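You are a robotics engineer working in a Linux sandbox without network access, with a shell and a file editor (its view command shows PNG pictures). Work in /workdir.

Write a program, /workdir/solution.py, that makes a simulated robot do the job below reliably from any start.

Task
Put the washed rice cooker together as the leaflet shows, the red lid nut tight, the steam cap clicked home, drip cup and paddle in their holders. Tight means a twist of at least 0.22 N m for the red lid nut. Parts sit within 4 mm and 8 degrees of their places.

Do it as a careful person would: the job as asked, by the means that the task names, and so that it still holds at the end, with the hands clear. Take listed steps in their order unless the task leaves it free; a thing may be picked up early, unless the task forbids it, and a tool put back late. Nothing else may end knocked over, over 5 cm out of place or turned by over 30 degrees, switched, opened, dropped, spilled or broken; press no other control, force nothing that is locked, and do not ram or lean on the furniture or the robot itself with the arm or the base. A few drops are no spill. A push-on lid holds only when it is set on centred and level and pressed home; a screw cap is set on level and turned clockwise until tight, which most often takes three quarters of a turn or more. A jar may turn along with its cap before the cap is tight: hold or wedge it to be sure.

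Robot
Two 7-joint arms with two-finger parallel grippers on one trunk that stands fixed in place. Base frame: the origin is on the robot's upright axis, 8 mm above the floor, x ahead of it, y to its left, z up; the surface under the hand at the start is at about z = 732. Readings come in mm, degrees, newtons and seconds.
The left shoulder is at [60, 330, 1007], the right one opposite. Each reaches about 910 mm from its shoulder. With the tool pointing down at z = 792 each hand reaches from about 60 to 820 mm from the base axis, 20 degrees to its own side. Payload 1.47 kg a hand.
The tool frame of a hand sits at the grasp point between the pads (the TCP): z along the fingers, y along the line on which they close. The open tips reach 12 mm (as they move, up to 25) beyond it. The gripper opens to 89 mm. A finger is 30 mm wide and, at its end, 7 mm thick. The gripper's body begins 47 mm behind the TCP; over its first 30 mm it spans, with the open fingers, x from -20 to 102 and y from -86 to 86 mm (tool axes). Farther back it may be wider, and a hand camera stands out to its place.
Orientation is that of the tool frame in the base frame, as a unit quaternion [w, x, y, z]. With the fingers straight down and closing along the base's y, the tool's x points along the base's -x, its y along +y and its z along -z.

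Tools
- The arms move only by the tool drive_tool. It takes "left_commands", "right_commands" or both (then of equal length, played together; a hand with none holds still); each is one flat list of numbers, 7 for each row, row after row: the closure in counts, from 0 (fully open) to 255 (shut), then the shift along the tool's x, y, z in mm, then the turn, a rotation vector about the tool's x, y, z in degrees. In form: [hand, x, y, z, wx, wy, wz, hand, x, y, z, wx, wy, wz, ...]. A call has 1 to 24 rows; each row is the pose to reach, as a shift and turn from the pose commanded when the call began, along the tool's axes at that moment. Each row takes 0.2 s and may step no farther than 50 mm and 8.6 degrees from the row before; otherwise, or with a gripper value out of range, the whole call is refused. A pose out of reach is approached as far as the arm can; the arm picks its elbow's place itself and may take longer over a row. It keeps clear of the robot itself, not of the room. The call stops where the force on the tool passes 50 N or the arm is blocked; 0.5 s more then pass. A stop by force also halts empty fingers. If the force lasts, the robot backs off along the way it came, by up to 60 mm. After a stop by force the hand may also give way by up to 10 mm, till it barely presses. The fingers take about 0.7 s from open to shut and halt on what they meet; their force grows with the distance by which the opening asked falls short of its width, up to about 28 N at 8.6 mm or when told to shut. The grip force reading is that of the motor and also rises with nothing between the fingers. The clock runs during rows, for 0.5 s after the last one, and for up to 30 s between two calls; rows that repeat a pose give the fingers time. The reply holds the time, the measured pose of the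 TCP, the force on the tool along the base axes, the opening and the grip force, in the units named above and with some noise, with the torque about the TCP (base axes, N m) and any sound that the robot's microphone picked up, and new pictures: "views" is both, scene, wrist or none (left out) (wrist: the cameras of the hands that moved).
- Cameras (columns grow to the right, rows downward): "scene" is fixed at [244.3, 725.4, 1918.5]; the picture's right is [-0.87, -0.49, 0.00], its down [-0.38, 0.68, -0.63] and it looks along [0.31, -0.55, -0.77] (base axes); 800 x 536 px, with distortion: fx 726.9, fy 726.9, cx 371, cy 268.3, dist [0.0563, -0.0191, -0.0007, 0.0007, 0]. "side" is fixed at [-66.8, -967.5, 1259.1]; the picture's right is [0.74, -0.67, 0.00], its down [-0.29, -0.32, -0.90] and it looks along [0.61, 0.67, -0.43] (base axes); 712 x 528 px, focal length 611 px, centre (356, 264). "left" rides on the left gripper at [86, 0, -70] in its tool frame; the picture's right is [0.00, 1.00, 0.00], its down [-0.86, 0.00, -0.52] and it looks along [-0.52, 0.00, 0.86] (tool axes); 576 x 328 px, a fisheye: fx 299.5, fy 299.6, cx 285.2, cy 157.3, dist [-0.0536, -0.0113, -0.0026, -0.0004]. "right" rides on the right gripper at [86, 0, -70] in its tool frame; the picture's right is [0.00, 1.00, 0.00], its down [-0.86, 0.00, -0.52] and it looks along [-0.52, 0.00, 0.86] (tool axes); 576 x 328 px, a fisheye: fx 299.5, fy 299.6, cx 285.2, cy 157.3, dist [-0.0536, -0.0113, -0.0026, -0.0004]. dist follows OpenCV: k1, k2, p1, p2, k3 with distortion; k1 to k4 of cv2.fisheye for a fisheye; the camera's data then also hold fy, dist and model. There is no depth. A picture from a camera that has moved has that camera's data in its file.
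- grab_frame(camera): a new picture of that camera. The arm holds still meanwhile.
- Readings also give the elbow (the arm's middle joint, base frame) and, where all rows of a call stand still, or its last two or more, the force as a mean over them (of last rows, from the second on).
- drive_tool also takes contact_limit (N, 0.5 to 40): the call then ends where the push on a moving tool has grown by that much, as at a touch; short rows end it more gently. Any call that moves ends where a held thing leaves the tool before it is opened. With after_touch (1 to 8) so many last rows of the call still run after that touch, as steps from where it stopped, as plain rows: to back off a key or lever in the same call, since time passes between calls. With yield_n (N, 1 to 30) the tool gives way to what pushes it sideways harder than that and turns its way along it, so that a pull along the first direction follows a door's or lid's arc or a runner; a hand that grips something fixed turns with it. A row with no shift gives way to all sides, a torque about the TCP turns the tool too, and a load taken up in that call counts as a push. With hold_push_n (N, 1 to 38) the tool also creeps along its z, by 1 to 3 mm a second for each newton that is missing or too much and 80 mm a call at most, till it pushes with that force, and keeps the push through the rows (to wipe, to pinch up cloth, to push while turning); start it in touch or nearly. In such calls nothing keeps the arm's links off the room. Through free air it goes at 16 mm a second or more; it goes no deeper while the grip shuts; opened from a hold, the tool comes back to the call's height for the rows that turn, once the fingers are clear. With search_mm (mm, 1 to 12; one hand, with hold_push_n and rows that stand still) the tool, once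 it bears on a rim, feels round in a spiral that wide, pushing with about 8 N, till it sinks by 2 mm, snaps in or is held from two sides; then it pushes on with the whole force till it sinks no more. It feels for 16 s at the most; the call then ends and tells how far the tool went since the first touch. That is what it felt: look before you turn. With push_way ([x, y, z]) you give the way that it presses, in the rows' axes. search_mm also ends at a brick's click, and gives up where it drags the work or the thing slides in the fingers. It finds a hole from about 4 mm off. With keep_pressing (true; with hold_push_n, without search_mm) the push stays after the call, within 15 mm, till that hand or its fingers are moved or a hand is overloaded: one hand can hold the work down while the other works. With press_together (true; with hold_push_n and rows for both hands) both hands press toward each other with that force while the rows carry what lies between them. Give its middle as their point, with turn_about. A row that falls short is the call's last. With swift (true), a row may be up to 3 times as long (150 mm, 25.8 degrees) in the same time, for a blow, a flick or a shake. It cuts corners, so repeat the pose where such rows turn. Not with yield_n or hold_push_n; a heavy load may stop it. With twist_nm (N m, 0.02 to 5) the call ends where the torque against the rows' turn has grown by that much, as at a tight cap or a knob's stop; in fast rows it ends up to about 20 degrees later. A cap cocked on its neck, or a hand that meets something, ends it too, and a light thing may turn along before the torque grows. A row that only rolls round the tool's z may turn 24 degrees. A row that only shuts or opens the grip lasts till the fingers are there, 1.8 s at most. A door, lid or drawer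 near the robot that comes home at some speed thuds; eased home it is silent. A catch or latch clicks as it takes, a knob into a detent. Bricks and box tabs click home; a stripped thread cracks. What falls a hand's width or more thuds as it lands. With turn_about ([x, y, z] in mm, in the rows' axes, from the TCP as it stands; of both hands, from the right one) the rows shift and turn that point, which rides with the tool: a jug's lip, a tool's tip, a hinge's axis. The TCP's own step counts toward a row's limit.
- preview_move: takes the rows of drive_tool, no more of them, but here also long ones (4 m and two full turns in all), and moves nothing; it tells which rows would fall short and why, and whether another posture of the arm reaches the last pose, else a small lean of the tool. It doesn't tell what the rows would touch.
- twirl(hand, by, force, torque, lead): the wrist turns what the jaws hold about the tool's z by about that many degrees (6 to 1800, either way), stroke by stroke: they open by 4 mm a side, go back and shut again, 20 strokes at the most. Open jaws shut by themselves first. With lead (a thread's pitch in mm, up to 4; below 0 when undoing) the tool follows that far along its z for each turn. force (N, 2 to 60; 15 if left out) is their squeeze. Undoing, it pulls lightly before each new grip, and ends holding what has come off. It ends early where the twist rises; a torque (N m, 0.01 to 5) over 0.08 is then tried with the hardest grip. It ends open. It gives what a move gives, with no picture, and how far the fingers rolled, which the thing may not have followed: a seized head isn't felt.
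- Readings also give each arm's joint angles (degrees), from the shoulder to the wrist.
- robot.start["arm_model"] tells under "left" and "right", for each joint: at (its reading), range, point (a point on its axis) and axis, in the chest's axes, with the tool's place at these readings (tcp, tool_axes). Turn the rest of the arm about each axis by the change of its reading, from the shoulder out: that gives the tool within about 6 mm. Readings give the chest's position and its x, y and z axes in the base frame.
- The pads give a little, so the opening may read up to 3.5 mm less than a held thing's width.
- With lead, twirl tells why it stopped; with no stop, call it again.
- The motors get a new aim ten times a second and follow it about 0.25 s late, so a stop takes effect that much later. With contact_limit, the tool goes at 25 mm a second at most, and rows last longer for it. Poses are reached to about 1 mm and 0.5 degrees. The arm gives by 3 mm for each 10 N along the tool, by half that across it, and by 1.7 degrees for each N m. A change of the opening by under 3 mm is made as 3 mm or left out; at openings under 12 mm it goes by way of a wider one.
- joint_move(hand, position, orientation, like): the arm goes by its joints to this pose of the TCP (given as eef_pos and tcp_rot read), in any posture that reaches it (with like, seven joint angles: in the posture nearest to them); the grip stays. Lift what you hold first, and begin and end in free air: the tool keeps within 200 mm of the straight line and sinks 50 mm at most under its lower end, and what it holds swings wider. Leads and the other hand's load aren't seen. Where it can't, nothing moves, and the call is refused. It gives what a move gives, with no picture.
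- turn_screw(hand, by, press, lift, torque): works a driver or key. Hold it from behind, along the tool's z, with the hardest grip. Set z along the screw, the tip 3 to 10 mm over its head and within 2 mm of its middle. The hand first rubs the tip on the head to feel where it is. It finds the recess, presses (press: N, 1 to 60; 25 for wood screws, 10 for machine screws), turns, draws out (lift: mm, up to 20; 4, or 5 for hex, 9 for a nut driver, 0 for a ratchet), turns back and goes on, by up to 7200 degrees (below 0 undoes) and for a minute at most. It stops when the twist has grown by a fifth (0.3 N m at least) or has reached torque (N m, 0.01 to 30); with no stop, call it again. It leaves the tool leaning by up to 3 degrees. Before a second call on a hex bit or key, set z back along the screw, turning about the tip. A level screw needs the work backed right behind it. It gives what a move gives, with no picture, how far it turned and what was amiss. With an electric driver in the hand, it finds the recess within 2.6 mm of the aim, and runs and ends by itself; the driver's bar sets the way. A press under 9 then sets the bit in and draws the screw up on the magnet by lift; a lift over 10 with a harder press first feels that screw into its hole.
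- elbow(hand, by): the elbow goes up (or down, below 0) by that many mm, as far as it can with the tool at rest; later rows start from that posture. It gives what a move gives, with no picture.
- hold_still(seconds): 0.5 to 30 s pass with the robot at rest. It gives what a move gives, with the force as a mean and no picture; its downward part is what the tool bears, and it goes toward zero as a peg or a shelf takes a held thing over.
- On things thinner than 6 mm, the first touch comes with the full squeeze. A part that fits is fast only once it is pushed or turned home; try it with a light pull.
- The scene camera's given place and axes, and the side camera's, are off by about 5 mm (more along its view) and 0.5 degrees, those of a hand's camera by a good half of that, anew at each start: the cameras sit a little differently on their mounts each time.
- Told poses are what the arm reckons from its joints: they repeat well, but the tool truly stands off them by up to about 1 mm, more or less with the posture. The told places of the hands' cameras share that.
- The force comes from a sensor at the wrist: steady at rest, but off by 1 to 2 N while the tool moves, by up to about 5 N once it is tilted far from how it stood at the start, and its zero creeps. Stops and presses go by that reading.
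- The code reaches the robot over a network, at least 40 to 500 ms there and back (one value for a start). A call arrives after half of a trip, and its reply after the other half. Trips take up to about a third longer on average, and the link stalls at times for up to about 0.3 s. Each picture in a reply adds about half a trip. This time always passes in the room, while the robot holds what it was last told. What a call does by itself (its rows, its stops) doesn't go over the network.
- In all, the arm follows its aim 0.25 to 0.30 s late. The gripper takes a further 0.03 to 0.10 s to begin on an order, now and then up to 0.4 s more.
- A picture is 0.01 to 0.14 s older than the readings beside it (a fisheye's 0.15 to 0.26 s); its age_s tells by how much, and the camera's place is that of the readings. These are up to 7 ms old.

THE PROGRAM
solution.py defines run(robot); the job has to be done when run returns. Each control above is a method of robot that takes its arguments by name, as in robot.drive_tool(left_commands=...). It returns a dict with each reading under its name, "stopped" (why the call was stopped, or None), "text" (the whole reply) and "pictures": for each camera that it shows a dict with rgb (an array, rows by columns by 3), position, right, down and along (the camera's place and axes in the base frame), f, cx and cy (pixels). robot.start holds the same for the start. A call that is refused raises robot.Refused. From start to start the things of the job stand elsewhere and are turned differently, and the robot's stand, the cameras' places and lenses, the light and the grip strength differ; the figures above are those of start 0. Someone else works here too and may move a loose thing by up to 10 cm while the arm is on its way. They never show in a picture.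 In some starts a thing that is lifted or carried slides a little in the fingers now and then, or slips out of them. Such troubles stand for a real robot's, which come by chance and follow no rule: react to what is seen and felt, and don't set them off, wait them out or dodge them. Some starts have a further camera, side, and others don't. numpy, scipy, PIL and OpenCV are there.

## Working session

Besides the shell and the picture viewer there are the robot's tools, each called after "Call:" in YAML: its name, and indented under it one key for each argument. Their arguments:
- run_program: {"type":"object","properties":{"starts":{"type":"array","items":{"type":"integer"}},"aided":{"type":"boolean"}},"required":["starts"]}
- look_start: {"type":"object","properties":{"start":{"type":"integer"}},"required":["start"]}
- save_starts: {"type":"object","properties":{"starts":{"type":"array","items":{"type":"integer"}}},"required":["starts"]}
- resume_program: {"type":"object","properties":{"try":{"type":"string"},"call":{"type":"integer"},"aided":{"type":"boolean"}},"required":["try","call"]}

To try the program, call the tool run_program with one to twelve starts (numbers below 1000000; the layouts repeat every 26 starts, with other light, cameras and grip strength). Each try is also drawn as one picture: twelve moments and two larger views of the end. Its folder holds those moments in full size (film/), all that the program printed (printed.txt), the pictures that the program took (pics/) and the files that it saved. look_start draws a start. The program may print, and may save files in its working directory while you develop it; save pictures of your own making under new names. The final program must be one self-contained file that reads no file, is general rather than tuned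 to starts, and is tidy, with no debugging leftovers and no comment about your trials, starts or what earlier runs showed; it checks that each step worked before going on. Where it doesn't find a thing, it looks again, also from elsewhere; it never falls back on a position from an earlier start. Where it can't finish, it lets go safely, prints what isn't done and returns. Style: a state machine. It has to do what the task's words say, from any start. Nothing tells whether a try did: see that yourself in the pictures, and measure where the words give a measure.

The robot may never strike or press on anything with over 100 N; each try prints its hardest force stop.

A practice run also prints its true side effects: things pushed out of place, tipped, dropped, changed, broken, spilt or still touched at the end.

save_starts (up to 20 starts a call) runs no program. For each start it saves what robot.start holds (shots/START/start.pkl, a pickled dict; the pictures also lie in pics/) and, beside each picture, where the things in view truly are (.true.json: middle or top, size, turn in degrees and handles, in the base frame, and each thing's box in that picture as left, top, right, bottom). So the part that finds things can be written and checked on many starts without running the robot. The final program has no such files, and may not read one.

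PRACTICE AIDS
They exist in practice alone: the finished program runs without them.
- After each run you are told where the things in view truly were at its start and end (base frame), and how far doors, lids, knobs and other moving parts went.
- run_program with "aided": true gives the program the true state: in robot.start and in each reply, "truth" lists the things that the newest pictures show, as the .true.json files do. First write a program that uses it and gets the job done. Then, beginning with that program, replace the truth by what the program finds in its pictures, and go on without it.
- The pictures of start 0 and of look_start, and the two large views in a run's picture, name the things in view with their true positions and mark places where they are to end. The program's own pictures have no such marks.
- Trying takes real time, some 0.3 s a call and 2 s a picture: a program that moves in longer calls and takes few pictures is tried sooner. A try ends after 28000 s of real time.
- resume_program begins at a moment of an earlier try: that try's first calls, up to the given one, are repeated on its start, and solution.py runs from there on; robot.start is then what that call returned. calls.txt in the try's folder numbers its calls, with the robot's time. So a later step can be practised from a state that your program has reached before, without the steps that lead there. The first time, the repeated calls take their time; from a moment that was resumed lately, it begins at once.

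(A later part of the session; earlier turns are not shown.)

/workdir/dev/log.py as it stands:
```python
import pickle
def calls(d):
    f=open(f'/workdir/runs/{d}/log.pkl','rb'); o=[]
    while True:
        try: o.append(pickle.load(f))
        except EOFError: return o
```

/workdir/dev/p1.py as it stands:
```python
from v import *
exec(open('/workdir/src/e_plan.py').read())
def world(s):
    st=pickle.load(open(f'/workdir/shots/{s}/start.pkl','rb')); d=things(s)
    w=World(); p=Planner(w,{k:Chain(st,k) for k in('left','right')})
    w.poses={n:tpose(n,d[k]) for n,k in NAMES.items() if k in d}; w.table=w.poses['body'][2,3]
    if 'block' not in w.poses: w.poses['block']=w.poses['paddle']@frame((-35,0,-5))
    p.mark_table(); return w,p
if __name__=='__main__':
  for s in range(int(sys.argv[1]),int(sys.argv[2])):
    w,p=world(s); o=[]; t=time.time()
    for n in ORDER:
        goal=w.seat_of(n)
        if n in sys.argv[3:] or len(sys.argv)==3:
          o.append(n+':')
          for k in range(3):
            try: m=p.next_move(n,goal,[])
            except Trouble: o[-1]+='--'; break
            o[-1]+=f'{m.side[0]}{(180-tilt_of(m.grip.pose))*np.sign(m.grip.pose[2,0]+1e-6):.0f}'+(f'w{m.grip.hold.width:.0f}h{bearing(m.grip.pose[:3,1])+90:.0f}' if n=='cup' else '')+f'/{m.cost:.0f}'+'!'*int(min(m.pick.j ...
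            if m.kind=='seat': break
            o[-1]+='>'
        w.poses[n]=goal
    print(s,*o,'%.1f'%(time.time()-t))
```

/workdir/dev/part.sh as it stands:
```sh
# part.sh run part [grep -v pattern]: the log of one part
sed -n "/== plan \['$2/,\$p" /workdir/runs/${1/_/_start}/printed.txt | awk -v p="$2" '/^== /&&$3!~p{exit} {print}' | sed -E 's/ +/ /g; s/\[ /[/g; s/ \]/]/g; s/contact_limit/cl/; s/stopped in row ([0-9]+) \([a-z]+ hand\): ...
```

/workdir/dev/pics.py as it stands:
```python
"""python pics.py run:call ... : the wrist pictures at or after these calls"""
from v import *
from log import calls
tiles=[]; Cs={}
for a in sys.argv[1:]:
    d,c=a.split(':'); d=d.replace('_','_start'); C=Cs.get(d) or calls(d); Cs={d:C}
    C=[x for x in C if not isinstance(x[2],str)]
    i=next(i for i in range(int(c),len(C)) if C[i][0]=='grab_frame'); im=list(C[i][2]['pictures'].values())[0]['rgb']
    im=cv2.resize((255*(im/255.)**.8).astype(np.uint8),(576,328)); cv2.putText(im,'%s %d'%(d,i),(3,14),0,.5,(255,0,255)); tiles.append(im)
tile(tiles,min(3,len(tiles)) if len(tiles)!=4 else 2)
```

```bash
cd /workdir; bash dev/part.sh 051_132 pot NOTHING 220 | head -70
```

```text
== plan ['pot'] call 24 t 36
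 .25 r J [-21 -39 0 139 0 60 -1] [399.8 -460.1 1080.] F [-0.2 -0.1 0.] T0.02 w 88.7 
 move left seat w 12 lean 50 cost 9.4 [11. 61. -4. 60. -51. 18. 66.] [36. 36. -3. 93. -77. 19. 96.]
== approach ['pot'] call 25 t 55
 .26 l J [13 51 -5 69 -48 20 64] [867. 200.5 918.3] F [0.8 -0.1 -0.3] T0.04 w 88.7 
 track approach pot 0.91 d [-0.3 -1.1 -0.7] [0 0 0.2] err [-0.7 -0.5 -0.2] yaw 0.2 tilt 0.0/0 | prior err [-0.4 0.6 0.5] yaw 0.0 tilt 0.0/0
== grasp ['pot'] call 28 t 59
 .29 l [180. 0 0 0 0. 0 -0.] [866.7 201.3 918.2] F [0.7 0.4 -0.3] T-0.01 w 26.0 
 .30 l [180. -11. 1.1 33.1 0.1 0 -0.1] [885.2 204.4 888.4] F [0.3 -0.2 -0.2] T0.04 w 26.0 
 .31 l [180. -22.3 0 18.7 0 0 -0.] {'cl': 4} [884.8 204.3 858.8] F [0.1 0.1 0.] T0.00 w 26.0 
 .32 l [180. -5.7 0 4.8 0 0 0.] {'cl': 3} [884.9 204.4 856.8] F [0.4 0.2 0.7] T0.01 w 26.0 TOUCH7
 .33 l [180. -4.2 0 3.5 0 0 0.] {'cl': 3} [884.8 204.3 856.8] F [0.1 -0.1 1.2] T0.05 w 26.0 TOUCH5
 .34 l [180. 0 0 0 0 0 0.] [884.9 204.3 856.8] F [-0.2 -0.1 0.7] T0.03 w 26.0 
 .35 l [255. 0 0 0 0 0 -0.] [885.5 204.1 856.9] F [-0.1 -1.2 0.3] T-0.10 w 12.7 
 .36 l [255. 28.5 26.6 -23.1 7.6 0 9.1] [890.5 179.3 891.6] F [0.2 0.5 -5.1] T0.00 w 13.3 
 .37 l [255. 37.4 -10.4 -31.5 0 0 -0.] [891.1 178.9 942.7] F [0.3 -0.1 -5.1] T0.03 w 13.3 
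== carry ['pot'] call 37 t 78
 .38 l [255. 85.2 -40.1 -107.8 0.4 0 0.] [861.8 184.1 1083.3] F [0.6 0.1 -4.7] T0.02 w 13.3 
 .39 l [255. -113. 218.7 -225.3 -15. 4. 12.2] [671.2 -89.3 1093.2] F [0.2 -0.1 -4.8] T0.01 w 13.3 
 .40 l [255. -30. 8.3 25.2 0 0 -0.] {'cl': 8} [671.1 -89.9 1053.3] F [0.2 0 -4.8] T0.00 w 13.3 
== align ['pot'] call 40 t 89
 track see_held pot 0.94 d [-0.4 -0.4 -0.2] [0.7 0.5 0.6] err [-0.2 0.6 -0.4] yaw -0.1 tilt 13.0/13 | prior err [-0.8 -1. 1.] yaw -0.2 tilt 12.1/13
 track sight body 0.44 d [0.7 -0.7 -0.1] [0 0. -0.9] err [1.5 0.1 -0.1] yaw -1.1 tilt 0.0/0 | prior err [0.9 0.7 -0.] yaw -0.3 tilt 0.0/0
Trouble: the cooker body is not where it should be
== recover ['pot'] call 42 t 90
== put_aside ['pot'] call 42 t 90
 .43 l [255. 7.5 -2.1 -6.3 0 0 -0.] [670.7 -89.5 1063.5] F [0.3 0.1 -4.4] T-0.01 w 13.3 
== carry ['pot'] call 43 t 94
 .44 l [255. 30. -8.3 -25.2 0.1 -0.1 0.] [670.7 -89.5 1103.8] F [0.2 -0.3 -5.] T0.05 w 13.3 
 .45 l [255. 29.2 -283.5 178.7 13.6 -4.2 -12.9] [862.7 184.7 1071.4] F [0.2 -0.3 -5.] T0.06 w 13.3 
 .46 l [255. -47.4 28.2 77.2 0 0 -0.] {'cl': 8} [892.4 179.4 982.3] F [0.5 -0.4 -4.6] T0.07 w 13.3 
== set_down ['pot'] call 46 t 106
 .47 l [255. -64.2 16.4 54.9 0 0 0.] {'cl': 3} [892. 179.2 895.8] F [0.2 -0.2 -4.6] T0.05 w 13.3 
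 .48 l [255. -26.5 6.8 22.6 0 0 -0.] {'cl': 3} [892.2 179.1 886.3] F [0.5 0.3 -2.6] T0.09 w 13.3 TOUCH10
 .49 l [255. -27. 6.6 22.9 0 0 -0.] {'cl': 3} [892. 178.7 885.5] F [0.6 -0.8 -2.7] T0.08 w 12.7 TOUCH4
 .50 l [255. -28.9 -19.4 24.5 -7.8 0.1 -9.1] {'cl': 5} [887.1 202.3 857.3] F [0.2 -0.3 -1.3] T0.03 w 13.3 TOUCH10
 .51 l [180. 0 0 0 0 0 0.] [887.7 202.7 856.8] F [0.4 -0.3 -0.1] T0.06 w 25.7 
 .52 l [180. 36.7 0.4 -31. 0 0 0.] [888. 201.9 904.1] F [0.4 -0.5 -0.7] T0.07 w 25.7 
== search ['pot'] call 52 t 122
 .53 l J [12 54 -4 60 -38 23 53] [887.6 202.2 943.9] F [0.3 -0.4 -0.2] T0.06 w 25.7 
 .54 l J [33 55 -2 53 -58 57 90] [798.1 38. 954.9] F [0.6 -0.4 -0.4] T0.09 w 25.7 
 .55 l [0 0. 0 0 0 0 0.] [798.5 38.2 955.9] F [0.1 -0.2 -0.3] T0.04 w 88.7 
 .58 l J [33 54 -1 50 -56 60 86] [798.1 37.6 996.2] F [0.2 -0.5 0.1] T0.08 w 88.7 
 .59 l J [-4 54 2 49 55 60 -85] [847.6 227.9 996.6] F [0.1 -0.6 -0.3] T0.02 w 88.7 
 .60 l J [-5 55 4 53 56 56 -90] [847.2 227.7 957.2] F [0.2 -0.2 0.] T-0.02 w 88.7 
 .63 l J [14 49 0 57 0 36 0] [852.1 125.2 986.5] F [0.4 0 0.] T-0.01 w 88.7 
 find pot 0.90 err [0 -0.4 0.7] yaw -0.1 tilt 0.0/0
== plan ['pot'] call 65 t 145
 move left seat w 12 lean 50 cost 10.0 [11. 61. -4. 59. -51. 18. 66.] [36. 36. -3. 93. -77. 19. 96.]
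== approach ['pot'] call 65 t 145
 .66 l J [13 51 -5 69 -47 19 63] [867.4 199.4 918.3] F [0.5 -0.2 -0.4] T0.05 w 88.7 
 track approach pot 0.95 d [-0.1 0 -0.8] [0 0. -0.] err [-0.2 -0.4 -0.1] yaw -0.1 tilt 0.0/0 | prior err [0 -0.4 0.7] yaw -0.1 tilt 0.0/0
== grasp ['pot'] call 68 t 151
 .69 l [180. 0 0. 0 0 0 -0.] [867.5 199.5 918.4] F [0.3 -0.4 -0.3] T0.06 w 26.0 
 .70 l [180. -10.6 0 33.9 0 0 0.] [886.4 204. 888.3] F [0.3 0 -0.4] T0.02 w 26.0 
 .71 l [180. -0.2 0.5 -0.3 0 0 0.] [885.4 203.2 887.8] F [0.6 -0.5 0.1] T0.08 w 26.0 
 .72 l [180. 0.5 0 0.1 0 0. -0.] [886.4 204. 889.] F [0.4 -0.3 -0.1] T0.06 w 26.0 
 .73 l [180. -0.4 0.3 0.1 0 0 -0.] [886.1 202.5 887.9] F [0.4 -0.4 0.] T0.06 w 26.0 
 .74 l [180. 0.2 -0.4 -0.1 0 0. -0.] [885.5 203.3 889.] F [0.3 -0.2 0.1] T0.04 w 26.0 
 .75 l [180. -0.1 0.1 0.4 0 0. -0.] [886.2 203.1 888.] F [0.2 -0.3 -0.1] T0.06 w 26.0 
 .76 l [180. -21.9 0 18.4 0 0. -0.] {'cl': 4} [886.3 202.9 859.3] F [0.4 -0.4 0.2] T0.07 w 26.0 
 .77 l [180. -6.1 0 5.1 0 0. -0.] {'cl': 3} [886.4 203. 856.8] F [0.3 -0.4 0.7] T0.07 w 26.0 TOUCH8
 .78 l [180. -4.2 0 3.5 0 0. 0.] {'cl': 3} [886.4 202.8 856.8] F [0.2 0.1 1.1] T0.04 w 26.0 TOUCH5
 .79 l [180. 0 0 0 0. 0 -0.] [886.4 202.8 856.8] F [0.1 -0.1 0.6] T0.06 w 26.0 
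 .80 l [255. 0 0 0 0. 0 -0.] [886.3 202.6 856.8] F [0.1 -1.2 0.5] T0.05 w 12.7 
 .81 l [255. 27.8 26.4 -23.5 7.6 -0.1 9.3] [891.9 177.4 893.2] F [0.4 -0.4 -4.7] T0.08 w 13.3 
 .82 l [255. 37.4 -10.4 -31.5 0 0 0.] [892.1 177.3 943.2] F [0.5 0.1 -4.7] T0.03 w 13.3 
== carry ['pot'] call 82 t 176
 .83 l [255. 85.1 -40.1 -107.9 -0.1 -0.1 -0.1] [862.2 182.8 1083.1] F [0.5 -0.5 -4.5] T0.08 w 13.3 
 .84 l [255. -113.6 220.5 -223. -14.2 4. 12.2] [670. -90.1 1093.3] F [0.3 -0.1 -4.8] T0.02 w 13.3 
```

```bash
cd /workdir/dev; python pics.py 051_132:41; bash part.sh 2>/dev/null; cd ..; for r in 132 134 141; do bash dev/part.sh 051_$r pot NOTHING 200 | grep -E "sight body|Trouble|move "; echo; done
```

```text
 move left seat w 12 lean 50 cost 9.4 [11. 61. -4. 60. -51. 18. 66.] [36. 36. -3. 93. -77. 19. 96.]
 track sight body 0.44 d [0.7 -0.7 -0.1] [0 0. -0.9] err [1.5 0.1 -0.1] yaw -1.1 tilt 0.0/0 | prior err [0.9 0.7 -0.] yaw -0.3 tilt 0.0/0
Trouble: the cooker body is not where it should be
 move left seat w 12 lean 50 cost 10.0 [11. 61. -4. 59. -51. 18. 66.] [36. 36. -3. 93. -77. 19. 96.]
 track sight body 0.68 d [-2.5 -0.9 -0.1] [0 0 1.1] err [-1.7 0 -0.1] yaw 0.8 tilt 0.0/0 | prior err [0.9 0.7 -0.] yaw -0.3 tilt 0.0/0
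 track sight body 0.99 d [-1. -1. -0.6] [0 0. -0.] err [-0.2 -0.1 -0.7] yaw -0.3 tilt 0.0/0 | prior err [0.9 0.7 -0.] yaw -0.3 tilt 0.0/0

 move left seat w 12 lean 50 cost 9.4 [13. 60. -1. 65. -4. 4. 5.] [40. 45. -3. 79. -62. 21. 80.]
 track sight body 0.48 d [-0.3 -1.3 0.1] [0 0 0.4] err [0.2 -1.6 -0.1] yaw 0.5 tilt 0.0/0 | prior err [0.8 -0.3 -0.2] yaw 0.1 tilt 0.0/0
Trouble: the cooker body is not where it should be
 move left seat w 12 lean 50 cost 9.9 [12. 61. 0 65. -3. 5. 3.] [40. 45. -3. 79. -62. 21. 80.]
 track sight body 0.88 d [-0.3 0.3 0.] [0 0. 0.1] err [0.6 0.1 -0.2] yaw 0.2 tilt 0.0/0 | prior err [0.8 -0.3 -0.2] yaw 0.1 tilt 0.0/0

 move left seat w 12 lean 50 cost 9.9 [15. 54. -5. 77. -24. -1. 29.] [41. 44. -3. 80. -64. 24. 85.]
 track sight body 0.35 d [-0.7 0.1 -0.1] [0 0 0.1] err [-0.2 1.4 0.7] yaw 0.3 tilt 0.0/0 | prior err [0.5 1.2 0.8] yaw 0.2 tilt 0.0/0
Trouble: the cooker body is not where it should be
 move left seat w 12 lean 50 cost 10.4 [16. 54. -5. 77. -25. -1. 30.] [41. 44. -3. 80. -64. 24. 85.]
 track sight body 1.00 d [0.2 -0.9 -0.1] [0 0 0.1] err [0.6 0.3 0.7] yaw 0.3 tilt 0.0/0 | prior err [0.5 1.2 0.8] yaw 0.2 tilt 0.0/0
```

View /workdir/dev/a.png

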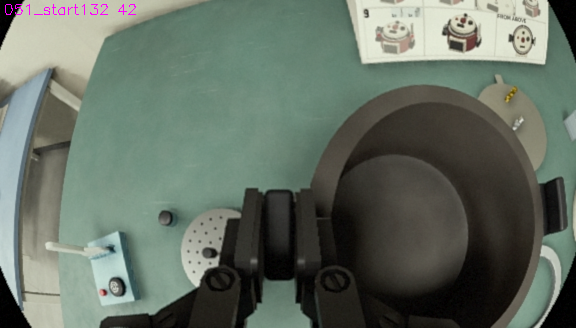

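```bash
cd /workdir; cat src/b_kit.py; cat dev/hook.py
```

```text
# ---------------------------------------------------------------- the kit
# Each thing is described standing upright, with its foot at z = 0 and x pointing away from the user.

ROUND = tuple(range(0, 360, 15))
TWOFOLD = (0, 180)
ASKEW = 8
WARMER, REDDER = vec(7, -7, 0), vec(1.8, -1.8, 0)
LIGHTER, DARKER, PALER = vec(1.5, 1.5, 1.5), vec(1.5, -2.4, -.4), vec(7, -6, 1)


@dataclass
class Blob:
    """Round a thing's middle, there is more colour at radius inner than at outer; its solids from first on have it."""
    inner: float
    outer: float
    colour: np.ndarray
    first: int = 0


@dataclass
class Hold:
    """A family of grips on a part in rest: the pads close on width round point, and stay above point's height.

    They open by play more. With touch, the tips first feel for what is under them and back off by that much.
    """
    point: tuple
    width: float
    headings: tuple
    leans: tuple
    play: float = 14
    cost: float = 0
    seats: bool = True
    touch: float = None
    rest: np.ndarray = field(default_factory=frame)


@dataclass
class Part:
    """Solids take up room; marks are edges to see, the outline first; middle is a height on the axis.

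    The part slides by entry into its seat on host; it may do so at cant, which takes less reach.
    It is carried at slant, and may come to hang lower by sag.
    """
    label: str
    solids: list
    marks: list
    middle: float
    blobs: list
    turns: tuple = (0,)
    holds: list = ()
    host: str = None
    seat: np.ndarray = None
    entry: float = 0
    sag: float = 30
    slant: np.ndarray = field(default_factory=frame)
    cant: np.ndarray = field(default_factory=frame)
    on_block: np.ndarray = None
    points_at: tuple = None
    rests: list = ()
    underside: list = ()

    def __post_init__(self):
        self.hull = np.array([point for solid in self.solids for point in solid.outline()])
        self.radius = norm(self.hull - self.middle * UP).max()

    def centre(self, pose):
        return apply(pose, self.middle * UP)

    def attitudes(self):
        """The ways in which the part can lie on the origin."""
        return [spin(heading) @ rest for rest in self.rests or [frame()]
                for heading in ((0,) if self.turns == ROUND and tilt_of(rest) % 180 < 1 else range(0, 360, 30))]

    def level(self, pose):
        """A frame with the base's axes at the middle of the part, in the frame of the part at pose."""
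        return inv(pose) @ frame(self.centre(pose))


def rectangle(x, y, z):
    return Line([(x, y, z), (-x, y, z), (-x, -y, z), (x, -y, z), (x, y, z)])


def pair(box):
    return [box, Box(box.x, (-box.y[1], -box.y[0]), box.z, box.bevel)]


def tipped(tilt, middle, height, roll=0):
    """A rest in which a part is tilted towards x, with its middle at height over the origin."""
    return frame((0, 0, height), (0, tilt, 0)) @ frame((0, 0, -middle), (0, 0, roll))


def shifting(point, width, rest):
    """Grips with which to turn a lying part, and wide ones with which to fetch it askew out of a tight spot."""
    return [Hold(point, width, TWOFOLD, (0,), cost=3, seats=False, rest=rest),
            Hold(point, width, range(0, 360, 30), (15, 25, 38, 52, 65), 30, cost=ASKEW, seats=False, rest=rest)]


def righting(width, side, over):
    """Grips for a round part that lies on its side, stands in a tight spot or stands on its head."""
    return [*shifting((0, 0, 4), width, side),
            Hold((0, 0, 9), width, (0, 5, -5), range(8, 70, 6), cost=ASKEW, seats=False),
            Hold((width / 2 - 19, 0, 3), width, (0,), (55, 62, 68), cost=2, seats=False, rest=over)]


POSTS = pair(Box((93.9, 106.7), (8.8, 18), (124, 149.2), 1.5))
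HOLDERS = [Box((-29, 29), (113, 143), (46.7, 75), .5), Box((-33.2, 33.2), (-137.8, -122.2), (27.7, 70.5), .5)]
EARS = pair(Box((-20, 20), (93, 105.9), (92.8, 112), 2.5))
HANDLE = Box((-58, -44.2), (-25.9, 25.9), (24, 39.8), 2.5)
POT_SLANT = frame((0, -76, 0), (12, 0, 0)) @ frame((0, 79, 0))  # held level by one ear, it prises the fingers open
NUT_SIDE, NUT_OVER = tipped(90, 12, 19.5), tipped(180, 12, 11.5)
CAP_SIDE, CAP_OVER = tipped(90, 19, 19), tipped(180, 19, 7)
PIN_SIDE, PIN_OVER = tipped(83, 24.5, 7.5), tipped(180, 24.5, 4.5)
WEIGHT_SIDE, WEIGHT_OVER = tipped(90, 13, 13), tipped(180, 13, 12.5)
PADDLE_FLAT = tipped(88.2, 32, 3.8)
CUP_SIDE, CUP_END, CUP_OVER = tipped(90, 24, 10.5, 90), tipped(90, 24, 24.5), tipped(180, 24, 24, 90)
CUP_TURNS = [tipped(angle, 24, 24) for angle in (0, 90, 180, 270)]

KIT = {
    'body': Part(
        'cooker body',
        [Tube(108, 0, 118, 81), Tube(101, 0, 123, 85), Tube(90, 0, 33), Box((-125, -90), (-56, 56), (0, 100)),
         Box((-20, 20), (-125, 115), (40, 66)), *POSTS, *HOLDERS],
        [Ring(101.8, 125.4), Ring(80.95, 121.2), *POSTS, *HOLDERS],
        124, [Blob(92, 150, WARMER)]),
    'block': Part(
        'draining block',
        [Box((-65, 65), (-50, 50), (0, 22)), Box((27, 43), (-35, 35), (0, 42))],
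        [rectangle(65, 50, 22)],
        22, [], TWOFOLD),
    'pot': Part(
        'inner pot',
        [Tube(79, 0, 94, 75.5), Tube(88, 90, 94, 75.5), Tube(79, 0, 3), *EARS],
        [Ring(87.9, 94.3), Ring(75.4, 94.3), *EARS],
        94, [Blob(72, 105, DARKER)], TWOFOLD,
        [Hold((0, 100, 94.3), 12, TWOFOLD, range(0, 91, 10), touch=0)],
        'body', frame((0, 0, 35)), 92, sag=35, slant=POT_SLANT),
    'insert': Part(
        'steaming insert',
        [Tube(68.5, 0, 16), Tube(5, 16, 44), Tube(8, 44, 61.5)],
        [Ring(68.7, 16.5), Tube(7.9, 44, 60.5), Ring(8.05, 60.5)],
        16, [Blob(58, 82, WARMER), Blob(28, 82, WARMER)], ROUND,
        [Hold((0, 0, 38), 16, (0,), (0, 8, 15, 22))],
        'pot', frame((0, 0, 4)), 92),
    'gasket': Part(
        'sealing gasket',
        [Tube(87.3, 8, 14, 70), Tube(74, 0, 14, 70)],
        [Ring(87.7, 13.4, below=((87.5, 8),)), Ring(69.9, 12.3)],
        14, [Blob(78, 102, WARMER), Blob(78, 52, WARMER)], ROUND,
        [Hold((0, 78.3, 6.7), 19, TWOFOLD, (0, 15, 30))],
        'pot', frame((0, 0, 88)), 8),
    'plate': Part(
        'pressure plate',
        [Tube(86.5, 6, 10), Tube(68, 0, 10), Tube(7, 10, 47), Tube(4.7, 10, 53, at=(52, 0)),
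         Box((85, 105.5), (-7.6, 7.6), (6, 10))],
        [Ring(87, 9.2), Line([(87, -7.6, 10), (105.5, -7.6, 10), (105.5, 7.6, 10), (87, 7.6, 10)]),
         Tube(4.7, 12, 53, at=(52, 0)), Ring(4.8, 52.2, (52, 0)), Tube(7, 12, 30)],
        10, [Blob(75, 100, WARMER), Blob(35, 100, WARMER)], (0,),
        [Hold((0, 0, 13), 14, ROUND, (0, 15, 30, 45, 55, 65))],
        'gasket', frame((0, 0, 7.6)), 14, points_at=(100, 0, 0)),
    'lid': Part(
        'lid shell',
        [Tube(88, 0, 19), Tube(85, 0, 23), HANDLE],
        [Ring(86.2, 22, below=((88, 18.5), (88, 0))), Ring(7.8, 24), Ring(5.5, 24, (52, 0)), Ring(5.4, 24, (12, 52)),
         Ring(9.4, 24, (12, 52)), Ring(8.5, 24, (12, -52)), HANDLE],
        23, [Blob(74, 108, WARMER), Blob(74, 108, LIGHTER), Blob(28, 108, LIGHTER)], (0,),
        [Hold((-51, 0, 26), 14, (90, 270), (0, 15, -15, 30))],
        'plate', frame((0, 0, 9.4)), 44),
    'nut': Part(
        'red lid nut',
        [Tube(19.8, 6, 23), Tube(13.7, 0, 6)],
        [Ring(19.05, 23.3)],
        12, [Blob(9, 42, REDDER)], ROUND,
        [Hold((0, 0, 5), 41, (0,), (0, 12, 25, 40)),
         Hold((4, 0, 7), 41, (180,), (58, 65), cost=2, rest=NUT_SIDE), *righting(41, NUT_SIDE, NUT_OVER)],
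        'lid', frame((0, 0, 24)), 14,
        rests=[frame(), NUT_SIDE, NUT_OVER], underside=[Ring(20, 6), Ring(13.7, 0), Tube(20, 6, 22)]),
    'cap': Part(
        'steam cap',
        [Tube(19, 12, 22), Tube(12.5, 12, 27), Tube(8, 0, 12)],
        [Ring(19.1, 22.5), Ring(9.7, 26.3), Ring(8.2, 26.3), Ring(5.2, 26.3), Ring(3.7, 26.3)],
        19, [Blob(13, 32, DARKER)], ROUND,
        [Hold((0, 0, 15), 38, (0,), (0, 15, 30, 45, 55)),
         Hold((9, 0, 7), 38, (0,), (0,), cost=4, rest=CAP_SIDE),
         Hold((11, 0, 4), 38, (0,), (-15,), cost=3, rest=CAP_SIDE), *righting(38, CAP_SIDE, CAP_OVER)],
        'lid', frame((12, -52, 12)), 12, on_block=frame((-35, -20, 10)),
        rests=[frame(), tipped(47.5, 19, 18.7), CAP_SIDE, CAP_OVER],
        underside=[Ring(19.2, 12), Tube(19.2, 12, 22), Ring(8.1, 0), Tube(8.1, 0, 12)]),
    'pin': Part(
        'float pin',
        [Tube(7, 20, 29), Tube(4.5, 0, 20)],
        [Ring(7.1, 28.7, below=((7.1, 20),)), Tube(4.6, 0, 17), Ring(4.5, 0)],
        24.5, [Blob(3, 18, REDDER)], ROUND,
        [Hold((0, 0, 21), 14, (0,), (0, 15, 30, 45, 55)), Hold((11.5, 0, 2), 14, (0,), (0,), cost=4, rest=PIN_SIDE),
         *shifting((-5, 0, 2), 14, PIN_SIDE),
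         Hold((-14, 0, 1.5), 9, (0,), (50, 55, 62), cost=2, seats=False, rest=PIN_OVER)],
        'lid', frame((12, 52, 4)), 20, on_block=frame((-40, 25, 5)),
        rests=[frame(), PIN_SIDE, PIN_OVER], underside=[Ring(7, 20), Tube(7.1, 20, 29)]),
    'weight': Part(
        'pressure weight',
        [Tube(13, 0, 17), Tube(13, 17, 23.5), Tube(7, 17, 25.5)],
        [Ring(13.1, 23.9, below=((12.85, .2),)), Tube(12.8, 0, 23), Ring(13, 16.5)],
        13, [Blob(6, 32, DARKER, 1), Blob(6, 32, WARMER)], ROUND,
        [Hold((0, 0, 6), 26, (0,), (0, 15, 30, 45)),
         Hold((3, 0, 2), 26, (180,), (58, 65), cost=2, rest=WEIGHT_SIDE), *righting(26, WEIGHT_SIDE, WEIGHT_OVER)],
        'lid', frame((52, 0, 28)), 16, rests=[frame(), WEIGHT_SIDE, WEIGHT_OVER], underside=[Ring(12.85, .2)]),
    'paddle': Part(
        'rice paddle',
        [Box((-2.6, 2.6), (-27.5, 27.5), (0, 55)), Box((-2.6, 2.6), (-18, 18), (55, 68)),
         Box((-4.5, 4.5), (-8.8, 8.8), (68, 164.5))],
        [Box((-4.6, 4.6), (-10.6, 10.6), (80, 160), .8, draft=(0, .022), ways=(2,)),
         Box((-4.6, 4.6), (-7, 7), (76, 164.6), .8, ways=(1,)), Line([(0, -20, -.4), (0, 20, -.4)]),
         Box((-3.2, 3.2), (-27.7, 27.7), (8, 54.6), 1, ways=(2,)),
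         *(Line([(x, side * 27.8, 54.6), (x, side * 9.5, 81)]) for side in (-1, 1) for x in (-2.7, 2.7))],
        32, [Blob(17, 48, WARMER), Blob(17, 48, LIGHTER)], TWOFOLD,
        [Hold((0, 0, 130), 20, (0,), (0, -20, -40)), Hold((0, 0, 130), 20, (0,), (20, 40), seats=False),
         Hold((93, 0, 1.5), 20, (180,), (25, 35, 45, 55), touch=1.5, rest=PADDLE_FLAT),
         *shifting((100, 0, 1.5), 20, PADDLE_FLAT), *shifting((0, 0, 1), 56, PADDLE_FLAT)],
        'body', frame((0, -130, 30), (0, 0, 90)), 41, sag=60, on_block=frame((35, 0, 5), (0, -1.1, 0)),
        rests=[PADDLE_FLAT]),
    'cup': Part(
        'drip cup',
        [Box((-22, 22), (-8, 8), (0, 1.5)), *pair(Box((-22, 22), (9.5, 10.7), (12, 47.5))),
         *(Box(x, (-8, 8), (12, 47.5)) for x in ((-24.7, -23.5), (23.5, 24.7)))],
        [rectangle(24.8, 10.8, 47.4), rectangle(23.2, 9.2, 47.4), rectangle(23.3, 9.3, .5),
         Box((-24.8, 24.8), (-10.8, 10.8), (0, 48), 3.3, draft=.023, ways=(2,))],
        24, [Blob(7, 48, PALER)], TWOFOLD,
        [Hold((0, 5, 37), 50, (90,), (0, 10, 15, 20)), Hold((0, -3, 37), 50, (90,), (0, 15)),
         Hold((0, 0, 37), 50, (90,), (30, 45, 60)), Hold((0, 0, 30), 22, (0,), (0, 15, 30, 45)),
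         Hold((-14, 0, 30), 22, (0,), (35, 45, 55, 65), cost=1),
         Hold((-10, 0, 28), 22, (-45, -30, -15, 15, 30, 45), (45, 55, 65), play=50, cost=ASKEW, seats=False),
         Hold((0, 0, 2), 49, (180,), (55, 62), cost=2, seats=False, rest=CUP_SIDE),
         Hold((2, 0, 18), 21, (180,), (55, 62), cost=2, seats=False, rest=CUP_END),
         *shifting((0, 0, 3), 49, CUP_SIDE), *shifting((0, 0, 22), 21, CUP_END),
         Hold((-7, 0, 14), 49, (0,), (62, 68), cost=2, seats=False, rest=CUP_OVER),
         Hold((0, 0, 18), 21, (90,), (0, 55, 62), cost=2, seats=False, rest=CUP_OVER)],
        'body', frame((0, 128, 50)), 25, cant=tipped(-6, 10, 12), rests=[frame(), CUP_SIDE, CUP_END, CUP_OVER]),
}
ORDER = [name for name, part in KIT.items() if part.host]
ON_BLOCK = [name for name, part in KIT.items() if part.on_block is not None]
SEARCH_ORDER = ['gasket', 'lid', 'pot', 'body', 'insert', 'plate', 'nut', 'block', 'weight', 'cup']



# ================= dev hook
import pickle as _pk, time as _time, sys as _sys, traceback as _tb
np.set_printoptions(precision=1, suppress=True, linewidth=220)
_NAMES={'body':'rice cooker body','pot':'inner pot','insert':'steaming insert','gasket':'grey sealing gasket','plate':'steel pressure plate','lid':'cream lid shell','nut':'red lid nut','cap':'black steam cap','pin':'red float pin','weight':'pressure weight','paddle':'rice paddle','cup':'drip cup','block':'draining block'}
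_SHORT={v:k for k,v in _NAMES.items()}
_MID={'body':(-8.5,2.5,74.5),'plate':(9.5,0,26.5),'pot':(0,0,56),'insert':(0,0,31),'gasket':(0,0,7),'lid':(0,0,20),'nut':(0,0,12),'cap':(0,0,13),'pin':(0,0,15),'weight':(0,0,13),'paddle':(0,0,82.5),'cup':(0,0,24),'block':(0,0,21)}
class _Rec:
    def __init__(s, robot, save=True):
        s.r=robot; s.Refused=robot.Refused; s.start=robot.start; s.n=0; s.T={}; s.t=0; s.fresh=set()
        s.f=open('log.pkl','wb') if save else None; s.dump(('start',{},dict(robot.start))); s.truth(robot.start)
    def dump(s,x):
        if s.f: _pk.dump(x,s.f); s.f.flush()
    def truth(s,r):
        if 'truth' in r and r.get('pictures'):
            s.fresh={_SHORT.get(t['name']) for t in r['truth']}; s.T.update({_SHORT[t['name']]:t for t in r['truth'] if t['name'] in _SHORT})
    def __getattr__(s,k):
        def f(**kw):
            try: r=getattr(s.r,k)(**kw)
            except s.Refused as e: s.dump((k,kw,str(e))); print('    REFUSED',k,str(e)[:150]); raise
            s.n+=1; s.dump((k,kw,dict(r))); s.truth(r); s.t=r.get('time',s.t)
            side=kw.get('hand') or ('left' if 'left_commands' in kw else 'right')
            if k in('drive_tool','joint_move'):
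                o={a:b for a,b in kw.items() if a in('contact_limit','twist_nm','yield_n','hold_push_n')}
                c=kw.get(side+'_commands')
                print('      .%d'%s.n,side[0],np.array(c[-7:]) if c else 'J %s'%np.round(r[side+'_joint angles']).astype(int),o or '',np.array(r[side+'_eef_pos']),'F',np.array(r[side+'_contact_force']),'T%.2f'%r[side+'_wrist_torque'][2],'w',r[side+'_width'],(r['stopped'] or '')[:70],*[l for l in r['text'].splitlines() if 'heard' in l])
            return r
        return f
def _err(n,pose):
    t=_R.T.get(n)
    if t is None or pose is None: return '-' if pose is None else '@%s'%pose[:3,3]
    per=360/len(KIT[n].turns); e=apply(pose,_MID[n])-t['centre']
    return 'err %s yaw %.1f tilt %.1f/%d%s'%(e,((bearing(pose[:3,0])-t['yaw']-90+per/2)%per-per/2)*(per>20),tilt_of(pose),t['tilt'],'' if n in _R.fresh else ' stale')
def _patch():
    tr,fi=World.track,World.find
    def track(s,n,views,prior,spread,pivot=frame()):
        p,sh=tr(s,n,views,prior,spread,pivot); d=inv(prior@pivot)@p@pivot
        print('   track',_sys._getframe(1).f_code.co_name,n,'%.2f'%sh,'d',d[:3,3],turn_of(d),_err(n,p),'| prior',_err(n,prior)); _LOG.append((_R.n,_sys._getframe(1).f_code.co_name,n,views,prior,spread,pivot,p,sh,dict(s.poses),dict(_R.T),set(_R.fresh))) if _KEEP else 0
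        return p,sh
    def find(s,n,*a,**k):
        p,m=fi(s,n,*a,**k); (m>0) and print('   find',n,'%.2f'%m,_err(n,p)); return p,m
    fp,hu=World.find_propped,World.hunt
    def find_propped(s,n,*a,**k):
        p,m=fp(s,n,*a,**k); print('   find',n,'%.2f'%m,_err(n,p),'propped'); return p,m
    def hunt(s,n,*a,**k):
        p,m=hu(s,n,*a,**k); (_sys._getframe(1).f_code.co_name in('see_held','follow','sight')) and print('   hunt',n,'%.2f'%m,_err(n,p)); return p,m
    World.find_propped,World.hunt=find_propped,hunt
    World.track,World.find=track,find
    import inspect
    for k in _STATES:
        def wrap_(k,f):
            def g(s,*a):
                print('==',k,s.todo[:1],'call',_R.n,'t %.0f'%_R.t,'cpu %.0f'%_time.process_time())
                n0=s.todo[0] if s.todo else None; r=f(s,*a)
                if k=='inspect':
                    q=inv(s.world.poses['body'])@s.world.poses[n0]; T=_R.T; B=frame(T['body']['centre'],(0,0,T['body']['yaw']+90))@frame(-vec(*_MID['body'])) if T else None
                    print('   INSP',n0,'est',apply(q,_MID[n0])[:2],'tilt %.1f'%tilt_of(q),'true',T and apply(inv(B),T[n0]['centre'])[:2],T and T[n0]['tilt'])
                if k=='plan' and s.todo and s.move: m=s.move; print('   move',m.side,m.kind,'w',m.grip.hold.width,'lean %.0f'%((180-tilt_of(m.grip.pose))*np.sign(m.grip.pose[2,0]+1e-6)),'cost %.1f'%m.cost,m.pick.joints.round(),m.put.joints.round())
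                return r
            return g
        if hasattr(Job,k): setattr(Job,k,wrap_(k,getattr(Job,k)))
_STATES='survey take_nut advance look_again plan approach search grasp carry set_down align lower tighten run_down centre click press release check inspect recover put_back give_up finish recentre press_cap leave_nut put_aside turn_cup probe_cup poise'.split()
def _inject():
    rng=np.random.default_rng(int(_R.start['left_eef_pos'][0]*10)+_SEED); carry=Job.carry; left=dict(_DROP)
    def c(s):
        mode=left.pop(s.name,None); arm=s.arm
        if mode=='tumble':
            p=(arm.pose@s.held)[:3,3]; sp=min(s.planner.free_spots(s.name),key=lambda q:norm(q[:3,3]-arm.chain.shoulder-(560,0,-270)))[:3,3]
            for k in range(60):
                h=shifted(tool(bearing(sp-arm.chain.shoulder)+rng.uniform(-80,80),rng.uniform(40,75))@spin(rng.choice([-1,1])*rng.uniform(90,170)),sp+(0,0,55+k))
                j,st=arm.chain.solve([h])
                if np.isfinite(st[0]) and s.planner.arm_gap(arm.side,h[None],j,70,(s.name,))[0]>12: break
            s.travel(arm,h); arm.fingers(70); arm.fingers(0); s.check_hold()
        if mode=='slip':
            ferry,swing=arm.ferry,arm.swing
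            def f(a,b,**o):
                if norm((a[0]-b[0])[:2,3])<100: return ferry(a,b,**o)
                del arm.ferry; t=rng.uniform(.1,1); print('   INJECT at %.2f'%t)
                P,J=arm.chain.between(a,b,np.array([t])); ferry(a,(P[0],J[0])); arm.fingers(arm.width+12); arm.fingers(0); s.check_hold()
            arm.ferry=f
        return carry(s)
    Job.carry=c; fin=Job.finish
    def f(s):
        if _DROP and _SKIP and len(s.todo)>1: print('Not done: SKIP',s.todo.pop(0)); s.failures=0; s.failed_moves=[]; return s.plan
        return fin(s)
    Job.finish=f
_DOUBT=False; _SKIP=False; _DROP={}; _SEED=0; _PRE=False
_LOG=[]; _KEEP=False; _ONLY=None
def run(robot, save=True):
    global _R,_J
    if 'arm_model' not in robot.start: robot.start.update(ARM_MODEL)
    _R=_Rec(robot,save); _inject(); _patch(); _J=Job(_R)
    if _ONLY: _J.todo=list(_ONLY)
    _J.doubt_cup=_DOUBT
    if _PRE:
        for a in _J.arms.values(): a.closure=1; a.fingers(OPEN)
        def stock(views):
            w=_J.world; w.table=_R.T['body']['foot_top_z'][0]; _R.grab_frame(camera='scene')
            for n,t in _R.T.items(): w.poses[n]=frame((*t['centre'][:2],t['foot_top_z'][0]),(0,0,t['yaw']+90))@frame(-vec(*_MID[n])*(1,1,0))
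            if 'block' not in w.poses: w.poses['block']=w.poses['paddle']@inv(KIT['paddle'].on_block)
            _J.done=ORDER[:ORDER.index(_ONLY[0])]
            for n in _J.done: w.poses.setdefault(n,w.seat_of(n))
        _J.world.take_stock=stock
        def area(): _J.planner.area=np.float32([(450,-650),(880,-650),(880,400),(450,400)])
        _J.planner.mark_table=area
    try: _J.run()
    except Exception: print(_tb.format_exc())
    o=[]
    if _R.T:
        _R.grab_frame(camera='scene'); T=_R.T
        def seat(n): return frame() if n=='body' else seat(KIT[n].host)@KIT[n].seat
        B=frame(T['body']['centre'],(0,0,T['body']['yaw']+90))@frame(-vec(*_MID['body'])); B[2,3]=T['body']['foot_top_z'][0]
        for n in [n for n in ORDER if n in T]:
            e=norm(apply(inv(B),T[n]['centre'])-apply(seat(n),_MID[n]))
            if e>2.9 or T[n]['tilt']>3: o.append('%s %.1f/%d'%(n,e,T[n]['tilt']))
    print('END',_J.todo[:1],'t%.0f'%_R.t,*o)
    if save: print(' '*2600)
```

```bash
cd /workdir/dev; cat ft2.py; cat p8.py; ls
```

```text
"""python ft2.py run:first_call_of_search:part ..."""
from ft import *
from log import calls
exec(open('/workdir/src/e_plan.py').read())
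def case(a):
    d,c,n=a.split(':'); d=d.replace('_','_start'); c=int(c); f=f'cache/ft2_{a}.pkl'
    C=[x for x in calls(d) if not isinstance(x[2],str)]; T={}
    g=views_of(d,c,c+22)[:3]
    for k,kw,r in C[:int(g[-1].name)+1]:
        if r.get('pictures'): T.update({SHORT[t['name']]:t for t in r.get('truth',[]) if t['name'] in SHORT})
    w=World(); w.table=T['body']['foot_top_z'][0]
    for m,t in T.items():
        if t['tilt']<10 and m!=n: w.poses[m]=frame((*t['centre'][:2],t['foot_top_z'][0]),(0,0,t['yaw']+90))@frame(-vec(*MID[m])*(1,1,0))
        elif m!=n: w.poses[m]=frame(t['centre'])@frame(-vec(*MID[m]))
    w.poses.setdefault('block',w.poses['paddle']@inv(KIT['paddle'].on_block))
    ax=g[0].pose; around=ax[:3,3]+ax[:3,2]*(w.table+20-ax[2,3])/ax[2,2]
    return n,g,w,around,T[n],C[0][2]
if __name__=='__main__':
  for a in sys.argv[1:]:
    n,g,w,around,t,st=case(a); t0=time.time()
    p,m=w.find_fallen(n,g,around,230)
    print(a,'m%.2f'%m,p is not None and ('e%.0f'%norm(apply(p,MID[n])-t['centre']),'t%d/%d'%(tilt_of(p),t['tilt']),'hov%.0f'%w.unsettled(n,p)),'%.0fs'%(time.time()-t0),end=' ')
    if m>.5:
        P=Planner(w,{k:Chain(st,k) for k in('left','right')}); w.poses[n]=p; P.area=np.float32([(450,-650),(880,-650),(880,400),(450,400)])
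        try: mv=P.next_move(n,w.seat_of(n),[]); print(mv.side,mv.kind,round(mv.cost,1),end='')
        except Trouble as e: print(e,end='')
    print(flush=True)
from p1 import *
def why(s,n,xy,rest=frame()):
    w,p=world(s)
    for m in ORDER[:ORDER.index(n)]: w.poses[m]=w.seat_of(m)
    pose=frame((*xy,w.table))@rest; w.poses[n]=pose; part=KIT[n]; print('body',w.poses['body'][:3,3].round())
    for side,chain in p.chains.items():
      for g in grips_of(part):
        if abs(tilt_of(g.hold.rest)-tilt_of(rest))>5: continue
        H=pose@np.array([spin(t) for t in part.turns])@g.pose
        J,c=chain.solve(H,rise=50); ok=np.isfinite(c)
        if ok.any(): print(side,'lean %.0f'%(180-tilt_of(g.pose)),ok.sum(),p.arm_gap(side,H[ok],J[ok],g.opening,extra={n:pose},slim=3).round())
why(18,'nut',(837,-95)); why(8,'weight',(870,-75)); why(13,'weight',(760,-70))
a.png
ap.sh
arm0.py
b.png
base.py
c.png
c1.py
c2.py
c3.py
cache
cal.py
cal_004_start0.json
cal_006_start0.json
cal_006_start5.json
crops.py
cupc.py
cupd.py
cupe.py
cupf.py
cupv.py
d1.py
d2.py
d3.py
d4.py
e1.py
e2.py
e3.py
e_.py
ed.py
ft.py
ft2.py
g1.py
g2.py
h1.py
h10.py
h2.py
h3.py
h4.py
h5.py
h6.py
h7.py
h8.py
h9.py
hook.py
l1.py
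lay.py
log.py
m1.py
m2.py
m3.py
m4.py
m5.py
m6.py
m7.py
m8.py
meas.py
mk.sh
mkx.sh
model.py
mont.py
mv.py
o1.txt
o2.txt
ov.py
p1.py
p2.py
p3.py
p4.py
p5.py
p6.py
p7.py
p8.py
part.sh
pics.py
q.py
r1.py
rep.py
rp.py
s1.py
s10.py
s11.py
s12.py
s13.py
s9.py
scene0.png
scene1.png
scene2.png
sec.sh
side0.png
side1.png
side2.png
slips.py
sv.py
t1.py
t2.py
t_.py
tab.py
tl.py
v.py
v1.py
v2.py
x0.py
x1.py
x2.py
x3.py
x4.py
x5.py
x6.py
x7.py
z.py
z2.py
```

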